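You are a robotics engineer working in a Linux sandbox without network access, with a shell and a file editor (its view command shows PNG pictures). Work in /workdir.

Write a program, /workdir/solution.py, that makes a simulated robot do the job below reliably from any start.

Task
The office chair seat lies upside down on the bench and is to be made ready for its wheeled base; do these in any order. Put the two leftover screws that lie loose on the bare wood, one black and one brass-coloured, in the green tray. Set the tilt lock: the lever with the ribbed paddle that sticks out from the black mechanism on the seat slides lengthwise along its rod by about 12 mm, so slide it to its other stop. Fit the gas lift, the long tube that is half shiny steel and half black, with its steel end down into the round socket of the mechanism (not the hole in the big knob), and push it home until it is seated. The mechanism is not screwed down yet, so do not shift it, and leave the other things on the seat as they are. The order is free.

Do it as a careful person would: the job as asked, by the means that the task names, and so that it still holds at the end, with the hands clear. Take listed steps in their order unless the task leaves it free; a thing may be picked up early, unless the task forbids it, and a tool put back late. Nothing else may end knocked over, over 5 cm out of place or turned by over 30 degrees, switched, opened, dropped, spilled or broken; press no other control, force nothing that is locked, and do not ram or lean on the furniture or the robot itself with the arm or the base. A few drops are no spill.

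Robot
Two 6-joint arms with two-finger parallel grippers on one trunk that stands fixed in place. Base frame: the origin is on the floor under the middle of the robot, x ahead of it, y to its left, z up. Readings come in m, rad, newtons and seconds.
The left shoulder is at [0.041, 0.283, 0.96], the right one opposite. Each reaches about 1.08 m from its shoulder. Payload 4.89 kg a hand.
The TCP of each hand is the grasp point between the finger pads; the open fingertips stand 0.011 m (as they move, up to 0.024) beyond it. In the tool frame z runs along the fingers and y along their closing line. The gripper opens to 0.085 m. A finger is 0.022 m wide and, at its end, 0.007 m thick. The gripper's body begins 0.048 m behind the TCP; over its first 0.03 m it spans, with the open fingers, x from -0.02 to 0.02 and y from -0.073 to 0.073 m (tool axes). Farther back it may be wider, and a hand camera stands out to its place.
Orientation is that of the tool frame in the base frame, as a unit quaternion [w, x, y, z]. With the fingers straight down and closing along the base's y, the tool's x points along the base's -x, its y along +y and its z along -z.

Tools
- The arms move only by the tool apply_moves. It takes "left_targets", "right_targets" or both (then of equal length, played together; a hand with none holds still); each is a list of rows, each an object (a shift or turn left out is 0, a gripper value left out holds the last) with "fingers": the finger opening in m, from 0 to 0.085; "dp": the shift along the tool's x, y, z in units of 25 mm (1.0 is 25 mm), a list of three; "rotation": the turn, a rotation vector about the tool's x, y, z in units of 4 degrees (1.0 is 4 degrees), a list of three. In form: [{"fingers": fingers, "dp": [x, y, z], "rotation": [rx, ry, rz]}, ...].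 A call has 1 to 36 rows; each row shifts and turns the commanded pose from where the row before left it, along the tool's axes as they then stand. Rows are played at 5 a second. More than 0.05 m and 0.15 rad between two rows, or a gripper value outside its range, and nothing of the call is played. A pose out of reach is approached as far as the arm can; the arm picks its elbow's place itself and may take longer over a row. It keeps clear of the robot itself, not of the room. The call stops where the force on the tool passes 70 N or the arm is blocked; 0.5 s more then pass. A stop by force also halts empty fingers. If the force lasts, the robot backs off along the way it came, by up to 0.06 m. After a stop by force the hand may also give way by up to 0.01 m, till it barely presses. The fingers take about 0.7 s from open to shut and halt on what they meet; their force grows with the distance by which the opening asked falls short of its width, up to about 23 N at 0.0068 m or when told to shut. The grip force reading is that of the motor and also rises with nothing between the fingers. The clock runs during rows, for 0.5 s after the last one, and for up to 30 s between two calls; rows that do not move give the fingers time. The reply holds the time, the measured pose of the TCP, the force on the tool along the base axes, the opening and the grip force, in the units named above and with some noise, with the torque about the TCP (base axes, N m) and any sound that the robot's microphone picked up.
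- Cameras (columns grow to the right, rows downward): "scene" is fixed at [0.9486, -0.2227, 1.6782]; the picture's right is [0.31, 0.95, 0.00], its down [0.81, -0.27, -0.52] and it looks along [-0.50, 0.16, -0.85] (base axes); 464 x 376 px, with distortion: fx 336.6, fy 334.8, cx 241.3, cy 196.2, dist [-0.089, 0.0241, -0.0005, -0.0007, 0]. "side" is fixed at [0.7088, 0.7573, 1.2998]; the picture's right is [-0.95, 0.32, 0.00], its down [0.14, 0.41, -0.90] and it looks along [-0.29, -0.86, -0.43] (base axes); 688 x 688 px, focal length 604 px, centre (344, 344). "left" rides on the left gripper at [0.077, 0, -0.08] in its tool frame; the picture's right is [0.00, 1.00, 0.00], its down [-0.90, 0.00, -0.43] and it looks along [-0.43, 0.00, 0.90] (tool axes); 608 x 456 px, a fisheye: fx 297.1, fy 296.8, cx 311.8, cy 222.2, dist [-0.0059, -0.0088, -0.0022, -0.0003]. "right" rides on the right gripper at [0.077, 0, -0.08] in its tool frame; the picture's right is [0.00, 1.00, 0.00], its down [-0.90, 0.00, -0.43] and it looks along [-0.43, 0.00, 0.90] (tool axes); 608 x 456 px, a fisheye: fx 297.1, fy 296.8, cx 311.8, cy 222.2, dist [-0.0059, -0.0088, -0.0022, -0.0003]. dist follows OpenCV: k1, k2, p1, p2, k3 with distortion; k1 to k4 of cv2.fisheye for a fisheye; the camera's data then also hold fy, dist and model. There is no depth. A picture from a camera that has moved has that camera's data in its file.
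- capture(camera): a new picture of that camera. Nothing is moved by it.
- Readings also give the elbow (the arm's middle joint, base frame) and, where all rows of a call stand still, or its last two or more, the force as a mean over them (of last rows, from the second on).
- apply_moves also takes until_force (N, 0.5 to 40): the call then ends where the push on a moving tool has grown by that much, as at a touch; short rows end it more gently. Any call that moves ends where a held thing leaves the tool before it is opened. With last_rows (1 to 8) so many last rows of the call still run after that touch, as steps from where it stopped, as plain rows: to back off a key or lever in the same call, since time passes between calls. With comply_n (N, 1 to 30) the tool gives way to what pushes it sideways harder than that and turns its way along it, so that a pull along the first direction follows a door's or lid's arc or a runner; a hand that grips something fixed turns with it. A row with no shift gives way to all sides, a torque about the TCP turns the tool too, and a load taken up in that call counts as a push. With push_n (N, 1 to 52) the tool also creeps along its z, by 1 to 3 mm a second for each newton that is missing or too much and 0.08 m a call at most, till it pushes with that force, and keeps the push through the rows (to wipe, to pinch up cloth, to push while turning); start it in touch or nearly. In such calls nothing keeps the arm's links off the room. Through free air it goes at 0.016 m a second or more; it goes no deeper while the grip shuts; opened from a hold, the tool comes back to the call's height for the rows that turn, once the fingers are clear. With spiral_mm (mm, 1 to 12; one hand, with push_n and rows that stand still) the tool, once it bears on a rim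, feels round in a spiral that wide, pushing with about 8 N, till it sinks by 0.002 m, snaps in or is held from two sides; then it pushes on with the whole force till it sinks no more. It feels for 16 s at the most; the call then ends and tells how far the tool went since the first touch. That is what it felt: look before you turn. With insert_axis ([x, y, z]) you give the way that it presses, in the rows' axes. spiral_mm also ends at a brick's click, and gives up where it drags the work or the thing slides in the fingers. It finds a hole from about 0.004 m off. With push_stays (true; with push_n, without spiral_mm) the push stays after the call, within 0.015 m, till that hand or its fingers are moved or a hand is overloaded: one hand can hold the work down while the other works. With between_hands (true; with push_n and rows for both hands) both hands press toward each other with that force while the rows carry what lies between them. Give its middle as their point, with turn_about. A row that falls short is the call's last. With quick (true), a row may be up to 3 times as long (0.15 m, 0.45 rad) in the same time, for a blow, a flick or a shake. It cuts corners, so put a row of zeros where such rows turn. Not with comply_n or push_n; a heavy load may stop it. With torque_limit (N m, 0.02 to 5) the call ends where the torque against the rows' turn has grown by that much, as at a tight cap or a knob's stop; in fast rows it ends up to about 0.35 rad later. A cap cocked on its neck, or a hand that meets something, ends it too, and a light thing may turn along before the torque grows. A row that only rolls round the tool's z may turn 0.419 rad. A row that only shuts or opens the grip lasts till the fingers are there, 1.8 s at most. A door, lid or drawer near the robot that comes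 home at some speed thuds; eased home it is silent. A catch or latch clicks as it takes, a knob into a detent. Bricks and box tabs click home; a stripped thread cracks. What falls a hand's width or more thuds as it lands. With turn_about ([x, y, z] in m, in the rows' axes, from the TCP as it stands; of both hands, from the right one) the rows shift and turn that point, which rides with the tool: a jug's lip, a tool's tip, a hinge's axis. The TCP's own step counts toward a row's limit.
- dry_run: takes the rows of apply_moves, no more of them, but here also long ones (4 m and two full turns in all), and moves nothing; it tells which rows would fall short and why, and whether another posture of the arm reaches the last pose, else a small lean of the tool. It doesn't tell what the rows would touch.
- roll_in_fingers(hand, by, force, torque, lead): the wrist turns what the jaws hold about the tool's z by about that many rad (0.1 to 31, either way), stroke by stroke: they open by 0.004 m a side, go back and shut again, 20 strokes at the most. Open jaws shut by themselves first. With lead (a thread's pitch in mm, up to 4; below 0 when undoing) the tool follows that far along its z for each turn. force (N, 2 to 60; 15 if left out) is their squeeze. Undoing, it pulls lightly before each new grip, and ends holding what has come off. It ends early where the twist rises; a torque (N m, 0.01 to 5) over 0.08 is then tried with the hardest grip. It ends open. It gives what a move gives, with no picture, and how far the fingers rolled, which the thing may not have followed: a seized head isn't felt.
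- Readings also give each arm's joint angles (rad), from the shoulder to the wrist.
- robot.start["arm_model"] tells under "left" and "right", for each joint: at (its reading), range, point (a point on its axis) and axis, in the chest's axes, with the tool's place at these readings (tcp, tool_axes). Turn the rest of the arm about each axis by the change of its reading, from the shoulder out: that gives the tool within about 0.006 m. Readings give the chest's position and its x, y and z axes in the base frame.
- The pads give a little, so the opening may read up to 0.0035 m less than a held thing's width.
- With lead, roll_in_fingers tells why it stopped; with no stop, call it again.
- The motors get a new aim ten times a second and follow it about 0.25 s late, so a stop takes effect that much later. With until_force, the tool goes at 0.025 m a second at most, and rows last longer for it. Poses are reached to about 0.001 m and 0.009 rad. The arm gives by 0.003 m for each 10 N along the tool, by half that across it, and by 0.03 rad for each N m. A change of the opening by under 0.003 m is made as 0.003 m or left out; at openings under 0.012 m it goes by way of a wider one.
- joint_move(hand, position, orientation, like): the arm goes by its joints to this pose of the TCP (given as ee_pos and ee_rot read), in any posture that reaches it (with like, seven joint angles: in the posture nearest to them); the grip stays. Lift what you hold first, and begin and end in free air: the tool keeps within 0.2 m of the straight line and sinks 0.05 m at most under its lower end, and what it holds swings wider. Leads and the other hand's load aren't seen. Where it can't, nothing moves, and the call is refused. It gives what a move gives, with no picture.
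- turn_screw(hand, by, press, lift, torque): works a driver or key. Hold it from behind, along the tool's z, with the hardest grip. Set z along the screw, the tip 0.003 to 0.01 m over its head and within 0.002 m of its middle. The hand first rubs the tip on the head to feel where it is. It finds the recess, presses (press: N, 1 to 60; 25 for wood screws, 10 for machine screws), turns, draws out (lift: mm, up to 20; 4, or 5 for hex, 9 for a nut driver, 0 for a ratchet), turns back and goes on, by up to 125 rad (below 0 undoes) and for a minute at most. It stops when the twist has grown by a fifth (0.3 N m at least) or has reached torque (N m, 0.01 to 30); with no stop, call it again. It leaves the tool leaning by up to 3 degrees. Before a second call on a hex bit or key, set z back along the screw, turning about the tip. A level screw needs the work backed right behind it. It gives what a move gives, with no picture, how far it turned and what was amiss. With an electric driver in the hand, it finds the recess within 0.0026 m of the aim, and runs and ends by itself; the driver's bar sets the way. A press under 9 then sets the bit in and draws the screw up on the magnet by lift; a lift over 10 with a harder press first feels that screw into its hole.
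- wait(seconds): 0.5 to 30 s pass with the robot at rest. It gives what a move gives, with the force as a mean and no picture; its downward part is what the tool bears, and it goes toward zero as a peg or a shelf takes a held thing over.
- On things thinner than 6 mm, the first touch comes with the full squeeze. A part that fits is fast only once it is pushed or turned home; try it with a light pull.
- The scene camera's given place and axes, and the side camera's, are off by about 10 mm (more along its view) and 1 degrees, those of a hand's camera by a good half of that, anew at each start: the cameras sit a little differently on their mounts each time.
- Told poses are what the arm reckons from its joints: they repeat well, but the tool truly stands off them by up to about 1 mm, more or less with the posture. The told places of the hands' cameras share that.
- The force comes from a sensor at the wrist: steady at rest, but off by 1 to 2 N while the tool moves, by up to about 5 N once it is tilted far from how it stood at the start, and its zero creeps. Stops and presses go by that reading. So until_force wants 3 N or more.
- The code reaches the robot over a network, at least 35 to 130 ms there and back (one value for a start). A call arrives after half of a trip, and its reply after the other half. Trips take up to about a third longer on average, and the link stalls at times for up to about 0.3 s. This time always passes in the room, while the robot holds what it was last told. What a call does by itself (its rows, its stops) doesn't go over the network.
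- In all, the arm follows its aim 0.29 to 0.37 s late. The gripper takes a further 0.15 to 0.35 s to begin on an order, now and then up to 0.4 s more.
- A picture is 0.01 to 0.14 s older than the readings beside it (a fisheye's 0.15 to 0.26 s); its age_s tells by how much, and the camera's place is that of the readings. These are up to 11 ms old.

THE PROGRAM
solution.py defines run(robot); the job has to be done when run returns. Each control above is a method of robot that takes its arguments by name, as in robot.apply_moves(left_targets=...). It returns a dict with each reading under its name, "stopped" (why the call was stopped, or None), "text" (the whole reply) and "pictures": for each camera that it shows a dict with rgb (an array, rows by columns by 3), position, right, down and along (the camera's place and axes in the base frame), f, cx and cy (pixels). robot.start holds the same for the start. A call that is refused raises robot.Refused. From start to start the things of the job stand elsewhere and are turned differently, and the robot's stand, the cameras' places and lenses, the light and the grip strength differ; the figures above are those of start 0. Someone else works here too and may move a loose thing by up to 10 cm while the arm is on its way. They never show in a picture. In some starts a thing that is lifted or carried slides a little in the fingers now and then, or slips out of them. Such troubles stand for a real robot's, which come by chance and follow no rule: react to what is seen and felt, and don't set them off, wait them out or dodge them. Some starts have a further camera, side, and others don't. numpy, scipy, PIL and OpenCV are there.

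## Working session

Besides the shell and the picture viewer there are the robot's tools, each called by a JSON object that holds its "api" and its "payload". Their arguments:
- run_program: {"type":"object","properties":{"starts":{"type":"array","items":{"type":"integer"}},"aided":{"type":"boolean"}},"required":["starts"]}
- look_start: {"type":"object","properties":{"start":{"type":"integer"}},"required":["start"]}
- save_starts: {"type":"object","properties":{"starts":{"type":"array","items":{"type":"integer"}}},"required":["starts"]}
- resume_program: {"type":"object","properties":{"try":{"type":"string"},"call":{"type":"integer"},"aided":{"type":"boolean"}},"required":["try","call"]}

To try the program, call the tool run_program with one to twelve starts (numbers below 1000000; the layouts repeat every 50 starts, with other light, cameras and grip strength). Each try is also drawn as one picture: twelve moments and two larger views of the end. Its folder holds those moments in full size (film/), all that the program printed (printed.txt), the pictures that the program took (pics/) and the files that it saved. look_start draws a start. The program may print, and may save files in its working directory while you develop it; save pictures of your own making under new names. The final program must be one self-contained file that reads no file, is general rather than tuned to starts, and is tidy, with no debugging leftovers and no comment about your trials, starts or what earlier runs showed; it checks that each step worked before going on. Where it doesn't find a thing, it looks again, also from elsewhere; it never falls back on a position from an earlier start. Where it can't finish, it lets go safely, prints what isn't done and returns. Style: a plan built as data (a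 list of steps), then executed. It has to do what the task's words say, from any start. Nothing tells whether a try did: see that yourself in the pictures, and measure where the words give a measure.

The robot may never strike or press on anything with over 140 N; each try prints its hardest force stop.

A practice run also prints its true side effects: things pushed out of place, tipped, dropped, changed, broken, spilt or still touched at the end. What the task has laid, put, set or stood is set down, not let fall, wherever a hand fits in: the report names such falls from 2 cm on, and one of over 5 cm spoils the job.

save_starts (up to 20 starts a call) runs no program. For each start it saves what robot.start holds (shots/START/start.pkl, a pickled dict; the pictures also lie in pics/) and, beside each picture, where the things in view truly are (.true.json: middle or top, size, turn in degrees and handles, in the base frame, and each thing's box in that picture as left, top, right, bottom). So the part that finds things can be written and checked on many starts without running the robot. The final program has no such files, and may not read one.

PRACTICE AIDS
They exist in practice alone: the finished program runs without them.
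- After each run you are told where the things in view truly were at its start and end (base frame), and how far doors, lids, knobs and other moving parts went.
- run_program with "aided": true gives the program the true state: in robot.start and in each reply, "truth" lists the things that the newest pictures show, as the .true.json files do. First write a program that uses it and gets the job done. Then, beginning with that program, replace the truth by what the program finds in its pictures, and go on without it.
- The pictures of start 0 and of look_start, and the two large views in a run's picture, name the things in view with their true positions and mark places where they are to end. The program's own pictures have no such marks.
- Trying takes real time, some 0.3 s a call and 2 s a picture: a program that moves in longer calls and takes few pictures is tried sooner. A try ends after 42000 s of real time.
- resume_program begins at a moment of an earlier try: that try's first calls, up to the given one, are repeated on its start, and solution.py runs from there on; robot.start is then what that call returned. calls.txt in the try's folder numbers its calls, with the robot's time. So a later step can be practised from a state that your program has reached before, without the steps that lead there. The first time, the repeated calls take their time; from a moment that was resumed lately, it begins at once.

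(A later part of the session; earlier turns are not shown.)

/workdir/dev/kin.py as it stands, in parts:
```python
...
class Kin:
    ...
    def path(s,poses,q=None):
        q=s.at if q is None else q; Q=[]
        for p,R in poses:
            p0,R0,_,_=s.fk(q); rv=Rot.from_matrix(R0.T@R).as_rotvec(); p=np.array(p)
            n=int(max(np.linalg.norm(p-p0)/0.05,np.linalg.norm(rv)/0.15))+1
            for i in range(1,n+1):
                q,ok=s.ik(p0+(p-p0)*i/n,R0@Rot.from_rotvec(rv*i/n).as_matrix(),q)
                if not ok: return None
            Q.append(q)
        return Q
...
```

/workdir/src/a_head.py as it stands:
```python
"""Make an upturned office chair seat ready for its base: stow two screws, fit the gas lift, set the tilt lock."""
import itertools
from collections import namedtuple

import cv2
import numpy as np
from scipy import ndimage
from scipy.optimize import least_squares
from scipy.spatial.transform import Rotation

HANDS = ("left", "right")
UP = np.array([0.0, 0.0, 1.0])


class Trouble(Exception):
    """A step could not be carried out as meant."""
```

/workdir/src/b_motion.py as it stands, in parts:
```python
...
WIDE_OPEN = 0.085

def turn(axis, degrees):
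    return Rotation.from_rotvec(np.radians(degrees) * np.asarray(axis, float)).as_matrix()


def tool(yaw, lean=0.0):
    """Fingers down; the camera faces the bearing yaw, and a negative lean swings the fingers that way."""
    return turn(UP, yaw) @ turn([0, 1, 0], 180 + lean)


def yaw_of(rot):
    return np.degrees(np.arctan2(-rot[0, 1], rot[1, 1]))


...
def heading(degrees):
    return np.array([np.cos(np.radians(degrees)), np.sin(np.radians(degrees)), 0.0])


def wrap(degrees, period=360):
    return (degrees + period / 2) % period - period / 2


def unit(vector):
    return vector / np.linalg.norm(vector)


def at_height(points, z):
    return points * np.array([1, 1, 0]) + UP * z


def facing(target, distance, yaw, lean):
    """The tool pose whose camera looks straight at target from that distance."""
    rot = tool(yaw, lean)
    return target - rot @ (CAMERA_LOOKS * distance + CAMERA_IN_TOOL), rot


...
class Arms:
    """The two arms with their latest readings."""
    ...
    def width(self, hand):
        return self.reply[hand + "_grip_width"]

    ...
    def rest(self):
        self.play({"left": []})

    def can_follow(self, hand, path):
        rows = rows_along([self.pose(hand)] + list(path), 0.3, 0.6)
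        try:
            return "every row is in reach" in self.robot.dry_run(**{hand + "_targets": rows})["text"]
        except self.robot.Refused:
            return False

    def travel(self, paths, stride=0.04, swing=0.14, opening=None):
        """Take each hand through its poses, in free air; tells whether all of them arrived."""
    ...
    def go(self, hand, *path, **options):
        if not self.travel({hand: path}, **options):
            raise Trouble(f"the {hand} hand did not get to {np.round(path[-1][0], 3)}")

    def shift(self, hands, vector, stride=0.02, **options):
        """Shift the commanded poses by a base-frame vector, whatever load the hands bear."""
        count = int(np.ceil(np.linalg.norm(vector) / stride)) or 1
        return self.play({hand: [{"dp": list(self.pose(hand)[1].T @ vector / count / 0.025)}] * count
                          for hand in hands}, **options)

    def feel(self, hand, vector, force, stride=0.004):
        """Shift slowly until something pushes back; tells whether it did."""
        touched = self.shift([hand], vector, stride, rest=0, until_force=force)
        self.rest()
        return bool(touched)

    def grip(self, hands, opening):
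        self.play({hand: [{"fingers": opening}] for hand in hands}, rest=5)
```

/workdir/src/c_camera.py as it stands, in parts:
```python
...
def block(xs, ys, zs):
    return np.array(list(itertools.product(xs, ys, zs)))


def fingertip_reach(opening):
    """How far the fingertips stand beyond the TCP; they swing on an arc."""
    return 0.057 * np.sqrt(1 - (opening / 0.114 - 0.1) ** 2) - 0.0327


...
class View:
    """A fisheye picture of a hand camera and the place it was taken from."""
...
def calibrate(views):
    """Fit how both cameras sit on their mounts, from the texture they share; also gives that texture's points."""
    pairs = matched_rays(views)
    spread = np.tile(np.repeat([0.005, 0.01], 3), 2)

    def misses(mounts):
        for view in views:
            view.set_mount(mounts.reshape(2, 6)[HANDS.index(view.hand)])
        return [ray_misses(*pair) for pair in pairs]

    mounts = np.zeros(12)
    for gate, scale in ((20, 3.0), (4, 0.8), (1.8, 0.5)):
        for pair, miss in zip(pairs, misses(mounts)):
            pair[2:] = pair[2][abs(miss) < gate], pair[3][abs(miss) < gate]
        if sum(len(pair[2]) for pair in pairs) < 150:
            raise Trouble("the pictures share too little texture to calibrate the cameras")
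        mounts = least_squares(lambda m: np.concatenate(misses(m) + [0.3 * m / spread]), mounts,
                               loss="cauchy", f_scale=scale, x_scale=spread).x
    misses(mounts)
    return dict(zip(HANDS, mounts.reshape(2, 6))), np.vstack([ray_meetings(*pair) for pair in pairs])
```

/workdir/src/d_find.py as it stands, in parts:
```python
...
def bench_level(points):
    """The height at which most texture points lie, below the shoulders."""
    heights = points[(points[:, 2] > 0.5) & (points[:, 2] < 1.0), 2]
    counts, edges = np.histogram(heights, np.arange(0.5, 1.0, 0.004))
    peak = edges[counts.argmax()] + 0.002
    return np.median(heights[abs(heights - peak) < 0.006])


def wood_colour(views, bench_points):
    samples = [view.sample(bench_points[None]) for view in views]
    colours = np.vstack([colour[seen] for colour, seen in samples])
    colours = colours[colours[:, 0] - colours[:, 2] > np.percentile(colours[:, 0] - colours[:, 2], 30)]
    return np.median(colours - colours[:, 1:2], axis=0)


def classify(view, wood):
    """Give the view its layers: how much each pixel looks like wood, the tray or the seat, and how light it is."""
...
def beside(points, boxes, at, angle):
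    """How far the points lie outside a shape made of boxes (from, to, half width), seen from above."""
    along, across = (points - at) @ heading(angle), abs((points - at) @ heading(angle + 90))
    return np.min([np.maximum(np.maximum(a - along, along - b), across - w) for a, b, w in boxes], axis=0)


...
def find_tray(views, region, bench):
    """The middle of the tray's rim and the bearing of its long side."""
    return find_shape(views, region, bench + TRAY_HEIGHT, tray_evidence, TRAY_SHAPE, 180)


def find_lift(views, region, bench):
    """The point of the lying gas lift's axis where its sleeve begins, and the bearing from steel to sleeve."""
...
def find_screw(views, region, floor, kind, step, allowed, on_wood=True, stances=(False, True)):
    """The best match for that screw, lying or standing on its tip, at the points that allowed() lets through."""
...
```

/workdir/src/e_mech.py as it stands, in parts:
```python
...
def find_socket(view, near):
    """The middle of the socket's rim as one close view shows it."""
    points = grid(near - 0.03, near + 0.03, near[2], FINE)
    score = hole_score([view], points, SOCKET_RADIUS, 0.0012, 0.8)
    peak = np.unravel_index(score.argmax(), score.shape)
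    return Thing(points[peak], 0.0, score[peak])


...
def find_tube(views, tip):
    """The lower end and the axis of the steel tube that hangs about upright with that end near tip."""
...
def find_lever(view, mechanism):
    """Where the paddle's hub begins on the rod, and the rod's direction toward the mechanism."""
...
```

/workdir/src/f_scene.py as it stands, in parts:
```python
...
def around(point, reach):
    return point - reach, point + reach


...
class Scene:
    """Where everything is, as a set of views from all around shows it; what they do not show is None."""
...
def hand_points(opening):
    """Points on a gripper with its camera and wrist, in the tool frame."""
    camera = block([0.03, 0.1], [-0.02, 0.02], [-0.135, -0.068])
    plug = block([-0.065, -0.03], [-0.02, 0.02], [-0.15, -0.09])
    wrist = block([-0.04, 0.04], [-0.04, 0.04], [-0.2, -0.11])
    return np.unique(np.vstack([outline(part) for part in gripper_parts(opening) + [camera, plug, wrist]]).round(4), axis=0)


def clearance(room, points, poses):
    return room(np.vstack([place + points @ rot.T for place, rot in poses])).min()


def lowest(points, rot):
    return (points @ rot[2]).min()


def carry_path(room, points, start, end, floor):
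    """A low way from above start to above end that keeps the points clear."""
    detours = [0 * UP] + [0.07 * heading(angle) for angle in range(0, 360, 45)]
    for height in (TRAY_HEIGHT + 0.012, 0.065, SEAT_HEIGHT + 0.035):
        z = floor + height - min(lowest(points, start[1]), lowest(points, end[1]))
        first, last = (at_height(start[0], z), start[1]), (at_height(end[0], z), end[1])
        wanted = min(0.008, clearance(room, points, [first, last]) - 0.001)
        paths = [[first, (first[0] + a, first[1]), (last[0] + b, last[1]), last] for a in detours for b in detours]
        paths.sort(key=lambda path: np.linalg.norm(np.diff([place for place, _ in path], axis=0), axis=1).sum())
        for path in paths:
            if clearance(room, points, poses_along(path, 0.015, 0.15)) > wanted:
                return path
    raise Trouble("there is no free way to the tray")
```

```bash
cd /workdir; cat > src/g_job.py <<'E'
# ---------------------------------------------------------------- the job: looking

# Where both hands stop to take pictures of the whole bench: x, y, z, yaw, lean.
SURVEY = [
    {"left": (0.60, 0.28, 1.05, 0, 0), "right": (0.70, -0.10, 1.12, 0, 0)},
    {"left": (0.42, 0.28, 1.00, 0, 20), "right": (0.80, -0.20, 1.10, 80, -15)},
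    {"left": (0.45, 0.28, 0.98, -70, -25), "right": (0.55, -0.25, 1.02, 60, -20)},
    {"left": (0.78, 0.12, 1.10, -70, -10), "right": (0.38, -0.18, 1.00, 0, 20)},
    {"left": (0.42, 0.08, 1.00, 50, 15), "right": (0.45, -0.25, 1.00, -50, 10)},
    {"left": (0.50, 0.30, 1.00, 130, 0), "right": (0.48, -0.04, 1.00, -130, 0)},
]
PARKED = {"left": (np.array([0.45, 0.52, 1.08]), tool(0)), "right": (np.array([0.45, -0.52, 1.08]), tool(0))}
CRUISE_HEIGHT, HOVER_HEIGHT = 0.25, 0.145


class Workplace:
    """The robot at the bench: what it knows of the scene, and how it looks and gets out of trouble."""

    def __init__(self, robot):
        self.robot = robot
        self.arms = Arms(robot)
        self.mounts = dict.fromkeys(HANDS, np.zeros(6))
        self.wood = {}
        self.scene = None
        self.surveys = 0
        self.way_back = None

    def picture(self, hand):
        picture = self.robot.capture(camera=hand)["pictures"][hand]
        return View(picture, hand, self.arms.width(hand), self.mounts[hand])

    def look(self, hand, *path, **options):
        if path:
            self.arms.go(hand, *path, **options)
        view = self.picture(hand)
        classify(view, self.wood[hand])
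        return view

    def survey(self):
        """Look over the whole bench, each time from other sides."""
        twist = (0, 25, -25)[self.surveys % 3]
        self.surveys += 1
        views = []
        for stop in SURVEY:
            self.arms.travel({hand: [(np.array([x, y, z]), tool(np.clip(yaw + twist, -130, 130), lean))]
                              for hand, (x, y, z, yaw, lean) in stop.items()}, opening=WIDE_OPEN)
            views += [self.picture(hand) for hand in HANDS]
        self.mounts, texture = calibrate(views)
        bench = bench_level(texture)
        for hand in HANDS:
            own = [view for view in views if view.hand == hand]
            self.wood[hand] = wood_colour(own, texture[abs(texture[:, 2] - bench) < 0.003])
            for view in own:
                classify(view, self.wood[hand])
        self.scene = Scene(views, bench)
        log("scene", bench, self.scene.tray, self.scene.lift, self.scene.mechanism, self.scene.screws)

    def above(self, pose, height):
        return at_height(pose[0], self.scene.bench + height), pose[1]

    def way_to(self, hand, pose):
        """The path over everything on the bench to where the hand hovers above the pose."""
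        here = self.arms.pose(hand)
        rise = [self.above(here, CRUISE_HEIGHT)] if here[0][2] < self.scene.bench + CRUISE_HEIGHT - 0.02 else []
        return rise + [self.above(pose, CRUISE_HEIGHT), self.above(pose, HOVER_HEIGHT)]

    def park(self, hand):
        if np.linalg.norm(self.arms.place(hand) - PARKED[hand][0]) > 0.02:
            self.arms.go(hand, *self.way_to(hand, self.arms.pose(hand))[:-2], PARKED[hand])

    def lower(self, hand, pose, last, stride=0.003):
        """Straight down to the pose, feeling for anything in the way over the last stretch; tells how far short it ended."""
        self.arms.go(hand, (pose[0] + UP * last, pose[1]), stride=0.02)
        self.arms.feel(hand, pose[0] - self.arms.place(hand), 4, stride)
        return self.arms.place(hand)[2] - pose[0][2]

    def put_back(self):
        """Lay whatever a hand carries back where it was taken from, and raise the hands."""
        if self.way_back:
            (hand, path, opening), self.way_back = self.way_back, None
            if self.arms.width(hand) > 0.0015 and self.arms.travel({hand: path[:-1]}, stride=0.025, swing=0.1):
                self.arms.feel(hand, path[-1][0] - self.arms.place(hand), 4)
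            self.arms.grip([hand], opening)
        if self.scene:
            for hand in HANDS:
                rise = self.way_to(hand, self.arms.pose(hand))[:-2]
                if rise:
                    self.arms.travel({hand: rise})


# ---------------------------------------------------------------- the job: screws

PICK_OPENING, RELEASE_OPENING = 0.03, 0.022
LEANS = (0, 15, -15, 30, -30)


class Screws:
    """Takes the loose screws to the tray."""

    def __init__(self, place):
        self.place = place
        self.arms = place.arms
        self.stowed = []

    def stow(self, kind, again):
        scene = self.place.scene
        if not scene.tray:
            raise Trouble("the tray is not to be seen")
        if again and self.lies_in_tray(kind, "right"):
            return
        if not scene.screws[kind]:
            raise Trouble(f"the {kind} screw is not to be seen")
        hand, ends = self.pick(kind)
        self.lay_down(kind, hand, ends)
        if not self.lies_in_tray(kind, hand):
            raise Trouble(f"the {kind} screw is not to be seen in the tray")

    def grasp_pose(self, screw, yaw, lean):
        """The fingertips reach the bench beside a lying screw, and halfway down a standing one."""
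        rot = tool(yaw, lean)
        tips = block([-0.011, 0.011], [0], [fingertip_reach(0.006)])
        height = self.place.scene.bench + (0.013 if screw.upright else 0.001) - lowest(tips, rot)
        pinch = rot[:, 2] * (tips[0, 2] - (0.012 if screw.upright else 0.004))
        return at_height(screw.at - pinch, height), rot

    def choose_grasp(self, kind):
        scene = self.place.scene
        screw, room, points = scene.screws[kind], scene.room(kind), hand_points(PICK_OPENING)
        yaws = ([(yaw, 0) for yaw in range(-150, 151, 15)] if screw.upright else
                [(wrap(screw.angle + flip + skew), skew) for flip in (0, 180) for skew in (0, 18, -18)])
        nearer = "left" if screw.at[1] > 0.15 else "right"
        options = []
        for (yaw, skew), lean, hand in itertools.product(yaws, LEANS, HANDS):
            pose = self.grasp_pose(screw, yaw, lean)
            free = clearance(room, points, [pose])
            if free > 0:
                options.append((abs(lean) / 60 + abs(skew) / 30 + abs(yaw) / 200 + (hand != nearer) - 120 * min(free, 0.02), hand, yaw, lean))
        for _, hand, yaw, lean in sorted(options)[:30]:
            self.place.park(other(hand))
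            pose = self.grasp_pose(screw, yaw, lean)
            over_tray = self.place.above((scene.tray.at, tool(0)), HOVER_HEIGHT)
            if self.arms.can_follow(hand, self.place.way_to(hand, pose) + [pose, over_tray]):
                return hand, yaw, lean
        raise Trouble(f"no hand fits around the {kind} screw")

    def pick(self, kind):
        """Take the screw; gives the hand and the screw's ends in that hand's frame."""
        scene = self.place.scene
        screw = scene.screws[kind]
        hand, yaw, lean = self.choose_grasp(kind)
        view = self.place.look(hand, *self.place.way_to(hand, self.grasp_pose(screw, yaw, lean)), opening=WIDE_OPEN)
        seen = find_screw([view], around(screw.at, 0.04), scene.bench, kind, 0.0007, scene.is_bare, stances=[screw.upright])
        log("close", kind, hand, yaw, lean, seen, (seen.at - screw.at) * 1000)
        if seen.score < 0.35 or np.linalg.norm(seen.at - screw.at) > 0.007:
            raise Trouble(f"the {kind} screw is no longer where it was")
        screw = screw._replace(at=(screw.at + seen.at) / 2)
        pose = self.grasp_pose(screw, yaw, lean)
        self.arms.go(hand, self.place.above(pose, HOVER_HEIGHT - 0.01), opening=PICK_OPENING)
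        if self.place.lower(hand, (pose[0] + UP * (0 if screw.upright else 0.004), pose[1]), 0.1, 0.005) > 0.004:
            raise Trouble(f"something is in the way to the {kind} screw")
        if not screw.upright:
            self.arms.feel(hand, UP * -0.009, 3, 0.001)
            log("touch", (self.arms.place(hand) - pose[0]) * 1000, self.arms.force(hand))
            self.arms.shift([hand], UP * 0.001)
        self.arms.grip([hand], 0.0)
        place, rot = self.arms.pose(hand)
        self.place.way_back = hand, [self.place.above(pose, HOVER_HEIGHT), (place + UP * 0.02, rot), (place, rot)], PICK_OPENING
        log("gripped", self.arms.width(hand), (place - pose[0]) * 1000, self.arms.force(hand))
        if not 0.0015 < self.arms.width(hand) < 0.016:
            raise Trouble(f"the fingers missed the {kind} screw")
        foot, length = at_height(screw.at, scene.bench), SCREW_LENGTH[kind]
        ends = [foot, foot + UP * length] if screw.upright else [foot + side * heading(yaw) * length / 2 for side in (-1, 1)]
        return hand, (np.array(ends) - place) @ rot

    def choose_release(self, kind, hand, ends):
        """The way to a pose just over the tray's floor, beside what is there; a standing screw is tilted so that it lies down."""
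        scene = self.place.scene
        here = self.arms.pose(hand)
        room, points = scene.room(kind), np.vstack([hand_points(RELEASE_OPENING), ends])
        axis = heading(scene.tray.angle)
        spot = scene.tray.at + axis * (-0.02 if self.stowed and self.stowed[-1] @ axis > 0 else 0.02)
        options = []
        for yaw, lean in itertools.product(range(-165, 166, 15), LEANS):
            rot = tool(yaw, lean)
            slant = np.degrees(np.arcsin(min(abs(unit(ends[1] - ends[0]) @ rot[2]), 1)))
            pose = at_height(spot - rot @ ends.mean(axis=0), scene.bench + TRAY_FLOOR + 0.002 - lowest(points, rot)), rot
            free = clearance(room, points, [pose])
            if free > 0.002:
                cost = abs(yaw - yaw_of(here[1])) / 200 + abs(lean) / 60 + slant / 100 + (slant > 65) - 150 * min(free, 0.014)
                options.append((cost, pose))
        for _, pose in sorted(options, key=lambda option: option[0])[:30]:
            path = carry_path(room, points, here, pose, scene.bench)
            if path and self.arms.can_follow(hand, path + [pose]):
                return path, pose
        raise Trouble("the hand does not fit into the tray")

    def lay_down(self, kind, hand, ends):
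        scene = self.place.scene
        for _ in range(4):
            path, pose = self.choose_release(kind, hand, ends)
            view = self.place.look(hand, *path, stride=0.025)
            if self.arms.width(hand) < 0.0015:
                raise Trouble(f"the {kind} screw slipped out of the fingers")
            tray = find_tray([view], around(scene.tray.at, 0.22), scene.bench)
            log("tray", tray, (tray.at - scene.tray.at) * 1000, "release", pose[0], yaw_of(pose[1]), pose[1][2, 2], len(path))
            if tray.score < 0.25:
                raise Trouble("the tray is no longer where it was")
            if np.linalg.norm(tray.at - scene.tray.at) < 0.012 and abs(wrap(tray.angle - scene.tray.angle, 180)) < 12:
                break
            scene.tray = tray
        else:
            raise Trouble("the tray was not found twice at the same place")
        self.arms.feel(hand, pose[0] - self.arms.place(hand), 4, 0.003)
        log("lowered", (self.arms.place(hand) - pose[0]) * 1000, self.arms.width(hand))
        if self.arms.place(hand)[2] - pose[0][2] > 0.016:
            raise Trouble("something is in the way to the tray's floor")
        self.arms.grip([hand], RELEASE_OPENING)
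        self.place.way_back = None
        self.arms.go(hand, self.place.above(pose, HOVER_HEIGHT), stride=0.02)

    def lies_in_tray(self, kind, hand):
        """Look into the tray from two sides."""
        scene = self.place.scene
        self.place.park(other(hand))
        views = []
        for yaw in np.clip(yaw_of(self.arms.pose(hand)[1]), -50, 50) + np.array([0, 50]):
            pose = facing(at_height(scene.tray.at, scene.bench), 0.25, yaw, 5)
            path = self.place.way_to(hand, pose)[:-1] if np.linalg.norm(self.arms.place(hand) - pose[0]) > 0.12 else []
            views.append(self.place.look(hand, *path, pose, opening=WIDE_OPEN))
        tray = find_tray(views, around(scene.tray.at, 0.2), scene.bench)
        screw = find_screw(views, around(tray.at, 0.09), scene.bench + TRAY_FLOOR, kind, 0.0007,
                           lambda points: beside(points, TRAY_SHAPE, tray.at, tray.angle) < -0.005, on_wood=False)
        log("in tray", kind, tray, screw)
        if tray.score < 0.4 or screw.score < 0.4:
            return False
        scene.tray, scene.screws[kind] = tray, None
        self.stowed.append(screw.at - tray.at)
        return True


E
cat > src/h_lift.py <<'E'
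# ---------------------------------------------------------------- the job: gas lift and tilt lock

LIFT_WEIGHT, GRIP_ON_SLEEVE, GRIP_LEAN = 9.7, 0.022, 20
TIP_HOVER, BORE_DEPTH = 0.045, 0.031
PECKS = [0 * UP] + [0.0013 * heading(angle) for angle in (60, 240, 120, 300, 0, 180)]


class Fitting:
    """The left hand brings the gas lift by its sleeve and then holds the mechanism down through it; the right one does the rest."""

    def __init__(self, place):
        self.place = place
        self.arms = place.arms
        self.mechanism = None
        self.tip = self.axis = None
        self.hanging = 0.0
        self.in_socket = False

    def on_mechanism(self, x, y, z):
        """A point given in the mechanism's axes, from the middle of the socket's rim."""
        return self.mechanism.at + turn(UP, self.mechanism.angle) @ [x, y, z]

    def tip_place(self):
        place, rot = self.arms.pose("left")
        return place + rot @ self.tip

    def depth(self):
        return self.mechanism.at[2] - self.tip_place()[2]

    def push(self):
        """How hard the left hand pushes the lift down, beyond letting it rest by its weight."""
        return self.arms.force("left")[2] - self.hanging - LIFT_WEIGHT

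    def upright_pose(self, tip):
        """The left hand's pose that holds the lift plumb with its lower end at tip."""
        rot = tool(self.mechanism.angle - 31, GRIP_LEAN - 90)
        rot = Rotation.align_vectors([UP], [rot @ self.axis])[0].as_matrix() @ rot
        return tip - rot @ self.tip, rot

    def check_held(self):
        if abs(self.arms.width("left") - 2 * SLEEVE_RADIUS) > 0.006:
            raise Trouble("the gas lift's sleeve is not in the fingers")

    def stand_in_socket(self, again):
        scene = self.place.scene
        if not (scene.lift and scene.mechanism):
            raise Trouble("the gas lift or the mechanism is not to be seen")
        self.mechanism = scene.mechanism
        self.place.park("right")
        self.carry(self.pick())
        for _ in range(3):
            self.line_up()
            if any(self.enter(offset) for offset in PECKS):
                self.place.way_back, self.in_socket = None, True
                return
            self.arms.go("left", self.upright_pose(self.on_mechanism(0, 0, TIP_HOVER)), stride=0.01)
        raise Trouble("the gas lift does not enter the socket")

    def grasp_pose(self, lift, roll):
        axis = heading(lift.angle)
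        return lift.at + axis * GRIP_ON_SLEEVE, turn(axis, roll) @ tool(wrap(lift.angle), GRIP_LEAN)

    def pick(self):
        scene = self.place.scene
        room, points = scene.room("lift"), hand_points(0.075)
        roll = min((0, 15, -15, 30, -30), key=lambda roll: abs(roll) / 5000 - min(
            clearance(room, points, [self.grasp_pose(scene.lift, roll)]), 0.008))
        view = self.place.look("left", *self.place.way_to("left", self.grasp_pose(scene.lift, roll))[:-1], opening=WIDE_OPEN)
        views = [view, self.place.look("left", self.place.above(self.grasp_pose(scene.lift, roll), HOVER_HEIGHT))]
        lift = find_lift(views[1:], around(scene.lift.at, 0.3), scene.bench)
        log("lift close", roll, lift, (lift.at - scene.lift.at) * 1000, find_lift(views, around(scene.lift.at, 0.3), scene.bench))
        if lift.score < 0.35 or np.linalg.norm(lift.at - scene.lift.at) > 0.008 or abs(wrap(lift.angle - scene.lift.angle)) > 5:
            raise Trouble("the gas lift is no longer where it was")
        pose = self.grasp_pose(scene.lift, roll)
        self.arms.grip(["left"], 0.075)
        if self.place.lower("left", pose, 0.1, 0.005) > 0.004:
            raise Trouble("something is in the way to the gas lift")
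        self.arms.grip(["left"], 0.0)
        self.place.way_back = "left", [(pose[0] + UP * 0.02, pose[1]), pose], 0.075
        self.check_held()
        self.axis = pose[1].T @ heading(scene.lift.angle)
        self.tip = -self.axis * (STEEL_LENGTH + GRIP_ON_SLEEVE)
        return pose

    def carry(self, grasp):
        """Turn the lift upright beside the seat, and bring it over the socket from the side that is free of the knob."""
        path = [(grasp[0] + UP * 0.1, grasp[1])]
        path += [self.upright_pose(self.on_mechanism(x, y, TIP_HOVER + rise)) for x, y, rise in ((-0.15, 0.31, 0), (0, 0.12, 0.01), (0, 0, 0))]
        for pose in path:
            self.arms.go("left", pose, stride=0.025, swing=0.1)
            self.check_held()
            self.place.way_back[1].insert(0, pose)

    def sight_lift(self):
        """See the tube and the socket together from two sides, so that the camera's own errors drop out."""
        yaws = sorted(self.mechanism.angle + np.array([37, 86]), key=lambda yaw: abs(yaw - yaw_of(self.arms.pose("right")[1])))
        views = [self.place.look("right", facing(self.on_mechanism(0, 0, 0.055), 0.24, yaw, -36), opening=WIDE_OPEN) for yaw in yaws]
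        self.check_held()
        tip, axis, score = find_tube(views, self.tip_place())
        rims = [find_socket(view, self.mechanism.at) for view in views]
        log("tube", (tip - self.tip_place()) * 1000, axis, score, [((rim.at - self.mechanism.at) * 1000, rim.score) for rim in rims])
        if score < 0.15 or min(rim.score for rim in rims) < 0.25:
            raise Trouble("the gas lift's end and the socket are not to be seen together")
        sides = np.array([np.cross(UP, view.place - rim.at) for view, rim in zip(views, rims)] + [UP])
        socket = np.linalg.solve(sides, [side @ rim.at for side, rim in zip(sides, rims + rims[:1])])
        place, rot = self.arms.pose("left")
        self.mechanism, self.tip, self.axis = self.mechanism._replace(at=socket), rot.T @ (tip - place), rot.T @ axis
        log("socket", socket, "tip", tip)

    def line_up(self):
        for _ in range(4):
            self.sight_lift()
            off = np.linalg.norm((self.tip_place() - self.mechanism.at)[:2])
            lean = np.linalg.norm((self.arms.pose("left")[1] @ self.axis)[:2])
            if off < 0.005 and lean < 0.02:
                break
            self.arms.go("left", self.upright_pose(self.on_mechanism(0, 0, TIP_HOVER)), stride=0.01, swing=0.04)
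        self.arms.go("left", self.upright_pose(self.on_mechanism(0, 0, 0.004)), stride=0.008, swing=0.04)
        self.hanging = self.arms.force("left")[2]

    def enter(self, offset):
        """Lower the lift that much off the socket's middle; tells whether it went down the bore."""
        for _ in range(4):
            miss = self.mechanism.at + offset - self.tip_place()
            log("miss", miss * 1000)
            if np.linalg.norm(miss[:2]) < 0.0003 and abs(miss[2]) < 0.005:
                break
            self.arms.shift(["left"], miss, 0.004)
        self.arms.feel("left", UP * -(BORE_DEPTH + 0.008), 4, 0.002)
        self.check_held()
        log("entered", offset, (self.tip_place() - self.mechanism.at) * 1000, self.push())
        if self.depth() > 0.02:
            return True
        self.arms.shift(["left"], UP * self.depth(), 0.004)
        return False

    def press(self, force, most=0.016):
        """Bring the left hand's push on the lift to that force."""
        gone = 0.0
        for _ in range(12):
            step = np.clip((force - self.push()) / 2500, -0.003, 0.003)
            if abs(force - self.push()) < 1.5 or abs(gone + step) > most:
                break
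            self.arms.shift(["left"], UP * -step)
            gone += step
            log("press", step, self.push(), self.depth())
        return gone

    def push_home(self, again):
        """With the lift resting in the bore, the right hand takes the steel and both push until it snaps in."""
        self.press(2)
        rot = tool(self.mechanism.angle + 86, -60)
        steel = self.on_mechanism(0, 0, 0.097)
        before = steel - rot[:, 2] * 0.08, rot
        self.arms.go("right", before, opening=0.055)
        self.arms.go("right", (steel, rot), stride=0.015)
        unloaded = self.arms.force("right")
        self.arms.heard = ""
        self.arms.grip(["right"], 0.0)
        log("steel", self.arms.width("right"), self.arms.force("right") - unloaded, self.arms.force("left"), self.arms.heard)
        if abs(self.arms.width("right") - 2 * STEEL_RADIUS) < 0.005:
            for _ in range(16):
                if "snap" in self.arms.heard or self.push() + (self.arms.force("right") - unloaded)[2] > 46:
                    break
                self.arms.shift(HANDS, UP * -0.001)
                log("push", self.push(), self.arms.force("right") - unloaded, self.depth(), self.arms.heard)
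        self.arms.grip(["right"], 0.055)
        self.arms.go("right", before, stride=0.02)
        self.press(0)
        depth = self.depth()
        self.press(-LIFT_WEIGHT - 5, most=0.011)
        fast = self.push() < -LIFT_WEIGHT - 3
        log("pulled", self.push(), depth - self.depth(), self.arms.heard)
        self.press(0)
        if not fast:
            raise Trouble("the gas lift is not fast in the socket")

    def rod_pose(self, hub, rod_bearing):
        """The right hand's pose on the rod next to the hub, leaning away from the paddle."""
        axis = heading(rod_bearing)
        rot = turn(axis, -18) @ tool(rod_bearing)
        return hub + axis * 0.02 - rot[:, 2] * 0.008, rot

    def sight_lever(self):
        """The lever, and how far it stands from the middle of its travel toward the mechanism."""
        halfway = self.on_mechanism(*HUB_HALFWAY)
        place, rot = self.rod_pose(halfway, self.mechanism.angle + 88)
        lever = find_lever(self.place.look("right", (place - rot[:, 2] * 0.1, rot), opening=0.06), self.mechanism)
        log("lever", lever, (lever.at - halfway) * 1000)
        if lever.score < 0.1:
            raise Trouble("the lever is not to be seen")
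        return lever, (lever.at - halfway) @ heading(self.mechanism.angle + 90)

    def slide_lever(self, again):
        lever, start = self.sight_lever()
        way = heading(self.mechanism.angle + 90) * -np.sign(start)
        self.press(15)
        place, rot = self.rod_pose(lever.at, lever.angle)
        self.arms.go("right", (place - rot[:, 2] * 0.04, rot), opening=0.036)
        self.arms.feel("right", rot[:, 2] * 0.04, 4)
        unloaded = self.arms.force("right")
        self.arms.heard = ""
        self.arms.grip(["right"], 0.0)
        gripped = self.arms.place("right")
        log("rod", self.arms.width("right"), (gripped - place) * 1000, self.arms.force("right") - unloaded)
        for _ in range(20):
            self.arms.shift(["right"], way * 0.001)
            gone, force = (self.arms.place("right") - gripped) @ way, (unloaded - self.arms.force("right")) @ way
            log("slide", round(gone * 1000, 1), round(force, 1), self.arms.force("right") - unloaded, self.arms.force("left"), self.arms.heard)
            if force > (9 if gone > LEVER_TRAVEL - 0.001 else 18):
                break
        self.arms.grip(["right"], 0.036)
        self.press(0)
        end = self.sight_lever()[1]
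        if abs(end - start) < LEVER_TRAVEL - 0.002:
            raise Trouble("the lever has not reached its other stop")

    def let_go(self):
        if self.in_socket:
            self.press(0)
            self.arms.grip(["left"], WIDE_OPEN)
            place, rot = self.arms.pose("left")
            self.arms.go("left", (place - rot[:, 2] * 0.14, rot), stride=0.02)


E
cat > src/i_plan.py <<'E'
# ---------------------------------------------------------------- the plan

Step = namedtuple("Step", "what do tries on_bench")


def log(*a):
    with np.printoptions(precision=4, suppress=True):
        print(*[round(float(x), 4) if isinstance(x, (float, np.floating)) else x for x in a])


def run(robot):
    place = Workplace(robot)
    screws, fitting = Screws(place), Fitting(place)
    plan = [
        Step("put the black screw in the tray", partial(screws.stow, "black"), 4, True),
        Step("put the brass screw in the tray", partial(screws.stow, "brass"), 4, True),
        Step("stand the gas lift in the socket", fitting.stand_in_socket, 4, True),
        Step("push the gas lift home", fitting.push_home, 3, False),
        Step("slide the tilt lock", fitting.slide_lever, 3, False),
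    ]
    undone = []
    stale = True
    for step in plan:
        for attempt in range(step.tries if step.on_bench or fitting.in_socket else 0):
            try:
                if stale and step.on_bench:
                    place.survey()
                    stale = False
                log("==", step.what, place.arms.reply["time"])
                step.do(attempt > 0)
                break
            except (Trouble, robot.Refused) as trouble:
                print(f"{step.what}: {trouble}")
                if step.on_bench:
                    place.put_back()
                    stale = True
        else:
            undone.append(step.what)
    fitting.let_go()
    print("not done: " + "; ".join(undone) if undone else "all done")
E
python3 - <<'E'
p='/workdir/src/a_head.py'; s=open(p).read()
s=s.replace("from collections import namedtuple\n","from collections import namedtuple\nfrom functools import partial\n")
open(p,'w').write(s)
p='/workdir/src/b_motion.py'; s=open(p).read()
s=s.replace("def turn(axis, degrees):",'''def other(hand):
    return HANDS[hand == "left"]


def turn(axis, degrees):''')
open(p,'w').write(s)
p='/workdir/src/f_scene.py'; s=open(p).read()
s=s.replace('''    raise Trouble("there is no free way to the tray")''','''    return None''').replace('that keeps the points clear."""','that keeps the points clear, if there is one."""')
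open(p,'w').write(s)
E
cat src/*.py > solution.py; python3 -m pyflakes solution.py 2>&1 | head; wc -l solution.py; grep -h "dry_run" -A2 runs/*/calls.txt | head; grep -rh "reach" runs/*/printed.txt | head -5
```

```text
python3.13: No module named pyflakes
1189 solution.py
3 1.8 s dry_run
4 4.2 s apply_moves
5 4.2 s capture
{'stopped': None, 'text': 'every row is in reach', 'every row is in reach': '', 'truth': [{'name': 'extra long blackened cross-head screw', 'centre': [0.415, -0.035, 0.754], 'size': [0.012, 0.012, 0.039], 'yaw': -90.0, 'tilt': 85, 'foot_top_z': [0.745, 0.763]}, {'name': 'green parts tray', 'centre': [0.28, -0.208, 0.762], 'size': [0.13, 0.09, 0.025], 'yaw': -65.0, 'tilt': 0, 'foot_top_z': [0.75, 0.775]}, {'name': 'brass-coloured cross-head screw', 'centre': [0.221, 0.031, 0.764], 'size': [0.012, 0.012, 0.029], 'yaw': 9.0, 'tilt': 0, 'foot_top_z': [0.75, 0.779]}, {'name': 'tilt housing', 'centre': [0.782, -0.053, 0.856], 'moves': 'turns', 'axis': [0.06, 1.0, 0.0], 'pivot': [0.8, -0.052, 0.853], 'now': -0.0, 'shut_open': [0.0, 14.0]}, {'name': 'cross-head screw', 'centre': [0.615, -0.265, 0.815], 'size': [0.012, 0.012, 0.029], 'yaw': -90.0, 'tilt': 0, 'foot_top_z': [0.8, 0.829]}, {'name': 'height lever', 'centre': [0.824, -0.265, 0.87], 'handles': [[0.841, -0.299, 0.896]], 'moves': 'turns', 'axis': [0.08, 1.0, -0.03], 'pivot': [0.817, -0.259, 0.865], 'now': -0.0, 'shut_open': [0.0, 25.0]}, {'name': 'scrap of clear wrapping film', 'centre': [0.566, -0.225, 0.83], 'corners': [[0.594, -0.201, 0.825], [0.546, -0.188, 0.825], [0.536, -0.257, 0.825], [0.585, -0.259, 0.825]], 'top_z': 0.841, 'own_corners': [[0.546, -0.188, 0.825], [0.536, -0.257, 0.825], [0.585, -0.259, 0.825], [0.594, -0.201, 0.825]], 'lies_open': 0.87}, {'name': 'cross-head screw', 'centre':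 [0.749, -0.274, 0.815], 'size': [0.012, 0.012, 0.029], 'yaw': -90.0, 'tilt': 0, 'foot_top_z': [0.8, 0.829]}, {'name': 'gas lift', 'centre': [0.485, 0.266, 0.775], 'size': [0.028, 0.028, 0.29], 'yaw': 90.0, 'tilt': 90, 'foot_top_z': [0.759, 0.791]}, {'name': 'gas lift sleeve', 'centre': [0.629, 0.266, 0.775], 'moves': 'turns', 'axis': [1.0, 0.0, 0.0], 'pivot': [0.661, 0.266, 0.775], 'now': 0.0, 'shut_open': [0.0, 360.0]}, {'name': 'left front armrest thread', 'centre': [0.575, 0.15, 0.79], 'moves': 'slides', 'axis': [0.0, 0.0, 1.0], 'now': -0.0, 'shut_open': [0.0, 0.0]}, {'name': 'black screwdriver', 'centre': [0.643, -0.17, 0.838], 'size': [0.036, 0.032, 0.222], 'yaw': -147.0, 'tilt': 88, 'foot_top_z': [0.818, 0.858], 'handles': [[0.608, -0.117, 0.84]]}, {'name': 'sliding end of the gas lift', 'centre': [0.68, 0.266, 0.775], 'moves': 'slides', 'axis': [-1.0, 0.0, 0.0], 'now': 0.0005, 'shut_open': [0.0, 0.085]}, {'name': 'cross-head screw', 'centre': [0.708, 0.14, 0.815], 'size': [0.012, 0.012, 0.029], 'yaw': -90.0, 'tilt': 0, 'foot_top_z': [0.8, 0.829]}, {'name': 'tilt tension knob', 'centre': [0.74, -0.047, 0.911], 'handles': [[0.74, -0.047, 0.927]], 'moves': 'turns', 'axis': [0.0, 0.0, -1.0], 'pivot': [0.74, -0.047, 0.915], 'now': 360.0, 'shut_open': [0.0, 1080.0]}, {'name': 'washer', 'centre': [0.833, -0.121, 0.826], 'size': [0.02, 0.018, 0.001], 'yaw': -90.0, 'tilt': 0, 'foot_top_z': [0.825, 0.826]}], 'pictures': {}}
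```

{"api": "run_program", "payload": {"starts": [0]}}

```text
start 0: the program ran to its end; ended at 315 s after 169 calls; force stops 0; side effects: none; picture: runs/024_start0/film.png
truly, at the start (base frame, m): extra long blackened cross-head screw middle [0.415, -0.035, 0.754], turned -90.0 degrees; green parts tray middle [0.28, -0.208, 0.762], turned -65.0 degrees; brass-coloured cross-head screw middle [0.221, 0.031, 0.764], turned 9.0 degrees; tilt housing middle [0.782, -0.053, 0.856], turned to -0.0 degrees (shut 0.0, open 14.0); cross-head screw middle [0.615, -0.265, 0.815], turned -90.0 degrees; height lever middle [0.824, -0.265, 0.87], turned to -0.0 degrees (shut 0.0, open 25.0); scrap of clear wrapping film middle [0.566, -0.225, 0.83], its own corners [[0.546, -0.188, 0.825], [0.536, -0.257, 0.825], [0.585, -0.259, 0.825], [0.594, -0.201, 0.825]], 87% lying open; cross-head screw middle [0.749, -0.274, 0.815], turned -90.0 degrees; left front armrest thread middle [0.575, 0.15, 0.79], slid to -0.0 (shut 0.0, open 0.0); cross-head screw middle [0.708, 0.14, 0.815], turned -90.0 degrees; gas lift sleeve middle [0.629, 0.266, 0.775], turned to 0.0 degrees (shut 0.0, open 360.0); gas lift middle [0.485, 0.266, 0.775], turned 90.0 degrees; sliding end of the gas lift middle [0.68, 0.266, 0.775], slid to 0.0005 (shut 0.0, open 0.085); black screwdriver middle [0.643, -0.17, 0.838], turned -147.0 degrees; long cross-head screw middle [0.656, -0.008, 0.829], turned -37.0 degrees; cross-head screw middle [0.759, 0.063, 0.829], turned 62.0 degrees
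truly, at the end (base frame, m): extra long blackened cross-head screw middle [0.274, -0.19, 0.758], turned -47.0 degrees; green parts tray middle [0.28, -0.208, 0.762], turned -65.0 degrees; brass-coloured cross-head screw middle [0.285, -0.22, 0.759], turned 38.0 degrees; tilt housing middle [0.783, -0.054, 0.856], turned to -0.0 degrees (shut 0.0, open 14.0); height lever middle [0.824, -0.254, 0.87], turned to -0.0 degrees (shut 0.0, open 25.0); gas lift sleeve middle [0.82, -0.054, 1.136], turned to -0.0 degrees (shut 0.0, open 360.0); sliding end of the gas lift middle [0.82, -0.054, 1.186], slid to 0.001 (shut 0.0, open 0.085); cross-head screw middle [0.749, -0.274, 0.815], turned -90.0 degrees; gas lift middle [0.82, -0.054, 0.992], turned 63.0 degrees; washer middle [0.833, -0.121, 0.826], turned -90.0 degrees; tilt tension knob middle [0.741, -0.047, 0.911], turned to 360.0 degrees (shut 0.0, open 1080.0); front right plate thread middle [0.695, -0.131, 0.79], slid to -0.0 (shut 0.0, open 0.0); tilt mechanism middle [0.811, -0.054, 0.847], turned -94.0 degrees; cross-head screw middle [0.615, -0.265, 0.815], turned -90.0 degrees; black screwdriver middle [0.643, -0.17, 0.838], turned -147.0 degrees; chair seat middle [0.77, -0.06, 0.787], turned -90.0 degrees
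truly, parts that move: tilt housing turns from 0 (shut) to 14 (open) degrees: -0 at the start, -0 to -0 on the way, -0 at the end; height lever turns from 0 (shut) to 25 (open) degrees: -0 at the start, -0 to -0 on the way, -0 at the end; left front armrest thread slides from 0 (shut) to 0 (open) mm: -0 at the start, -0 to -0 on the way, -0 at the end; gas lift sleeve turns from 0 (shut) to 360 (open) degrees: 0 at the start, -0.2 to 0 on the way, -0 at the end; sliding end of the gas lift slides from 0 (shut) to 85 (open) mm: 0.5 at the start, 0.3 to 1 on the way, 1 at the end; tilt tension knob turns from 0 (shut) to 1080 (open) degrees: 360 at the start, 360 to 360 on the way, 360 at the end; right rear armrest thread slides from 0 (shut) to 0 (open) mm: -0 at the start, -0 to -0 on the way, -0 at the end; gas lift release pin slides from 0 (shut) to 7 (open) mm: -0 at the start, -0 to -0 on the way, -0 at the end
sh -8.84 [0.6  1.06 1.24] 0.0628 
push -6.62 [-1.4   0.45  2.83] 0.0629 
push -2.78 [-0.48  0.44  4.7 ] 0.0629 
push 1.6 [-0.61  0.58  6.42] 0.063 
push 4.11 [-0.72  0.67  8.21] 0.0631 
push 5.78 [0.39 0.62 9.9 ] 0.0632 
push 7.43 [ 0.42  0.81 11.95] 0.0632 
press -0.0013 1.93 0.0652
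press -0.0008 1.11 0.0649
press -0.003 -8.65 0.063
press -0.0024 -9.58 0.0607
press -0.002 -9.84 0.0588
press -0.0019 -10.05 0.0567
pulled -10.05 0.0082 
press 0.003 -9.9 0.0599
press 0.003 -9.73 0.0624
press 0.003 -6.93 0.0643
press 0.0028 1.57 0.0652
press -0.0006 2.32 0.0653
press -0.0009 1.23 0.0649
push the gas lift home: the gas lift is not fast in the socket
== push the gas lift home 235.9
steel 0.0277 [-0.4   0.16  0.1 ] [4.43 3.81 1.2 ] 
push 2.25 [-0.35  0.15  2.63] 0.0643 heard: snap
press -0.0012 0.64 0.0643
press -0.003 -4.41 0.0643
press -0.003 -9.66 0.0643
press -0.002 -13.55 0.0643
pulled -13.55 -0.0 heard: snap
press 0.003 -8.62 0.0643
press 0.003 -3.12 0.0643
press 0.0012 -1.11 0.0643
== slide the tilt lock 259.3
lever Thing(at=array([ 0.8163, -0.2569,  0.8666]), angle=np.float64(83.58421381356938), score=np.float32(0.44887727)) [ 3.6    -8.8055  1.422 ]
press 0.003 3.31 0.0643
press 0.003 8.43 0.0643
press 0.0026 13.6 0.0645
rod 0.0074 [ 0.0935 -0.0639  0.5924] [ 1.62 -0.29  0.43]
slide 0.0 2.9 [ 0.13 -2.92  2.1 ] [ 7.03  5.49 13.82] 
slide 0.2 5.5 [-1.29 -5.38  2.31] [ 7.09  5.67 13.7 ] 
slide 0.9 6.2 [ 0.84 -6.34  2.05] [ 6.84  5.73 13.72] 
slide 3.5 3.2 [ 0.88 -3.31  1.76] [ 6.88  5.54 13.67] 
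slide 4.7 2.9 [-0.38 -2.9   1.66] [ 6.94  5.56 13.61] 
slide 5.0 2.9 [ 0.5  -2.92  1.58] [ 6.82  5.6  13.56] 
slide 6.4 2.9 [-0.32 -2.88  1.49] [ 6.85  5.61 13.49] 
slide 7.7 3.2 [-0.01 -3.2   1.63] [ 6.81  5.59 13.46] 
slide 8.1 3.2 [ 0.8  -3.31  1.58] [ 6.74  5.62 13.52] 
slide 10.7 0.4 [-0.08 -0.37  1.57] [ 6.81  5.39 13.4 ] heard: click
slide 11.3 0.1 [ 0.16 -0.07  1.83] [ 6.77  5.43 13.44] heard: click
slide 11.4 0.1 [ 0.37 -0.13  1.99] [ 6.71  5.45 13.38] heard: click
slide 11.5 3.0 [-0.13 -3.05  2.15] [ 6.74  5.61 13.27] heard: click
slide 11.5 5.9 [-1.61 -5.76  2.35] [ 6.82  5.75 13.21] heard: click
slide 11.5 8.5 [-3.08 -8.26  2.54] [ 6.91  5.91 13.1 ] heard: click
slide 11.5 11.0 [ -4.48 -10.66   2.68] [ 6.94  6.05 13.04] heard: click
press -0.003 8.18 0.0649
press -0.003 2.97 0.0649
press -0.0012 1.15 0.0649
lever Thing(at=array([ 0.8171, -0.2446,  0.8665]), angle=np.float64(83.36731215720447), score=np.float32(0.4081954)) [4.4202 3.4784 1.346 ]
all done
```

```bash
cd /workdir
ls runs | tail -3; cut -c1-330 runs/024_start0/printed.txt | head -75
```

```text
023_start3
023_start8
024_start0
scene 0.7502 Thing(at=array([ 0.283 , -0.2075,  0.7752]), angle=np.float64(115.0), score=np.float32(0.846266)) Thing(at=array([0.5405, 0.2645, 0.7752]), angle=np.float64(0.7999999999999989), score=np.float32(0.7724893)) Thing(at=array([ 0.82  , -0.0545,  0.8782]), angle=np.float64(-5.0), score=np.float32(0.99393797)) {'black': S
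== put the black screw in the tray 24.4
close black right 18.0 0 Screw(at=array([ 0.4152, -0.0346,  0.7552]), angle=np.float64(18.0), upright=False, score=np.float32(0.8921766)) [-0.8 -0.1  0. ]
touch [ 0.3     0.25   -1.8131] [0.34 0.05 0.78]
gripped 0.0055 [ 0.1     0.25   -0.8131] [0.18 0.09 0.27]
tray Thing(at=array([ 0.2795, -0.2085,  0.7752]), angle=np.float64(115.0), score=np.float32(0.69977397)) [-3.5 -1.   0. ] release [ 0.2746 -0.1891  0.7787] 60.0 -1.0 4
lowered [ 0.0472 -0.0238  0.3295] 0.0055
in tray black Thing(at=array([ 0.2795, -0.2085,  0.7752]), angle=np.float64(115.0), score=np.float32(0.92120117)) Screw(at=array([ 0.2749, -0.1893,  0.7572]), angle=np.float64(60.0), upright=False, score=np.float32(0.8985528))
== put the brass screw in the tray 79.0
close brass right 0 30 Screw(at=array([0.221 , 0.0299, 0.7762]), angle=0, upright=True, score=np.float32(0.80957466)) [-1.5 -0.1  0. ]
gripped 0.0117 [ 1.132  -0.45    0.5339] [0.49 0.35 0.78]
tray Thing(at=array([ 0.28  , -0.208 ,  0.7752]), angle=np.float64(115.0), score=np.float32(0.65571165)) [0.5 0.5 0. ] release [ 0.283  -0.2224  0.7925] -45.0 -1.0 4
lowered [-0.0457  0.1548  1.4411] 0.0117
in tray brass Thing(at=array([ 0.28  , -0.208 ,  0.7752]), angle=np.float64(115.0), score=np.float32(0.8248698)) Screw(at=array([ 0.2866, -0.2196,  0.7572]), angle=np.float64(132.0), upright=False, score=np.float32(0.7728302))
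== stand the gas lift in the socket 115.7
lift close 0 Thing(at=array([0.5405, 0.265 , 0.7752]), angle=np.float64(0.7999999999999989), score=np.float32(0.6084096)) [0.    0.493 0.   ] Thing(at=array([0.5405, 0.265 , 0.7752]), angle=np.float64(0.7999999999999989), score=np.float32(0.8018067))
tube [  4.5911  -0.5894 -30.4968] [-0.0133  0.0058  0.9999] 0.5705 [(array([-1.2,  0.2,  0. ]), np.float32(0.84676653)), (array([ 0.4, -0.8,  0. ]), np.float32(0.77165836))]
socket [ 0.8208 -0.053   0.8782] tip [ 0.8249 -0.055   0.8932]
miss [ 0.2956  0.5813 -3.4795]
miss [-0.4044 -0.2187 -0.5795]
miss [ 0.7717 -0.4385  0.4223]
miss [ 0.4717 -0.0385  0.4223]
entered [0. 0. 0.] [  0.7044  -0.8813 -38.3205] -9.37
== push the gas lift home 173.2
press 0.003 -9.53 0.0411
press 0.003 -9.47 0.0442
press 0.003 -9.48 0.0473
press 0.003 -9.51 0.0501
press 0.003 -9.85 0.0532
steel 0.0277 [ 0.04 -0.26 -0.06] [ 4.86  4.3  -8.37] 
push -8.87 [ 0.02 -0.35 -0.01] 0.0539 
push -9.31 [ 0.56 -0.58 -0.1 ] 0.0551 
push -9.41 [ 0.57 -0.53  0.11] 0.0563 
push -9.3 [ 0.71 -0.55  0.03] 0.0572 
push -9.25 [ 1.01 -0.64  0.36] 0.0577 
push -9.14 [ 1.26 -0.72  0.37] 0.0588 
push -9.78 [ 0.25 -0.47  0.44] 0.0602 
push -9.89 [ 0.68 -0.25  0.43] 0.0611 
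push -9.92 [ 0.25 -0.05  0.68] 0.0623 
push -8.84 [0.6  1.06 1.24] 0.0628 
push -6.62 [-1.4   0.45  2.83] 0.0629 
push -2.78 [-0.48  0.44  4.7 ] 0.0629 
push 1.6 [-0.61  0.58  6.42] 0.063 
push 4.11 [-0.72  0.67  8.21] 0.0631 
push 5.78 [0.39 0.62 9.9 ] 0.0632 
push 7.43 [ 0.42  0.81 11.95] 0.0632 
press -0.0013 1.93 0.0652
press -0.0008 1.11 0.0649
press -0.003 -8.65 0.063
press -0.0024 -9.58 0.0607
press -0.002 -9.84 0.0588
press -0.0019 -10.05 0.0567
pulled -10.05 0.0082 
press 0.003 -9.9 0.0599
press 0.003 -9.73 0.0624
press 0.003 -6.93 0.0643
press 0.0028 1.57 0.0652
press -0.0006 2.32 0.0653
press -0.0009 1.23 0.0649
push the gas lift home: the gas lift is not fast in the socket
== push the gas lift home 235.9
steel 0.0277 [-0.4   0.16  0.1 ] [4.43 3.81 1.2 ] 
push 2.25 [-0.35  0.15  2.63] 0.0643 heard: snap
press -0.0012 0.64 0.0643
press -0.003 -4.41 0.0643
press -0.003 -9.66 0.0643
press -0.002 -13.55 0.0643
pulled -13.55 -0.0 heard: snap
press 0.003 -8.62 0.0643
press 0.003 -3.12 0.0643
press 0.0012 -1.11 0.0643
== slide the tilt lock 259.3
lever Thing(at=array([ 0.8163, -0.2569,  0.8666]), angle=np.float64(83.58421381356938), score=np.float32(0.44887727)) [ 3.6    -8.8055  1.422 ]
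press 0.003 3.31 0.0643
press 0.003 8.43 0.0643
```

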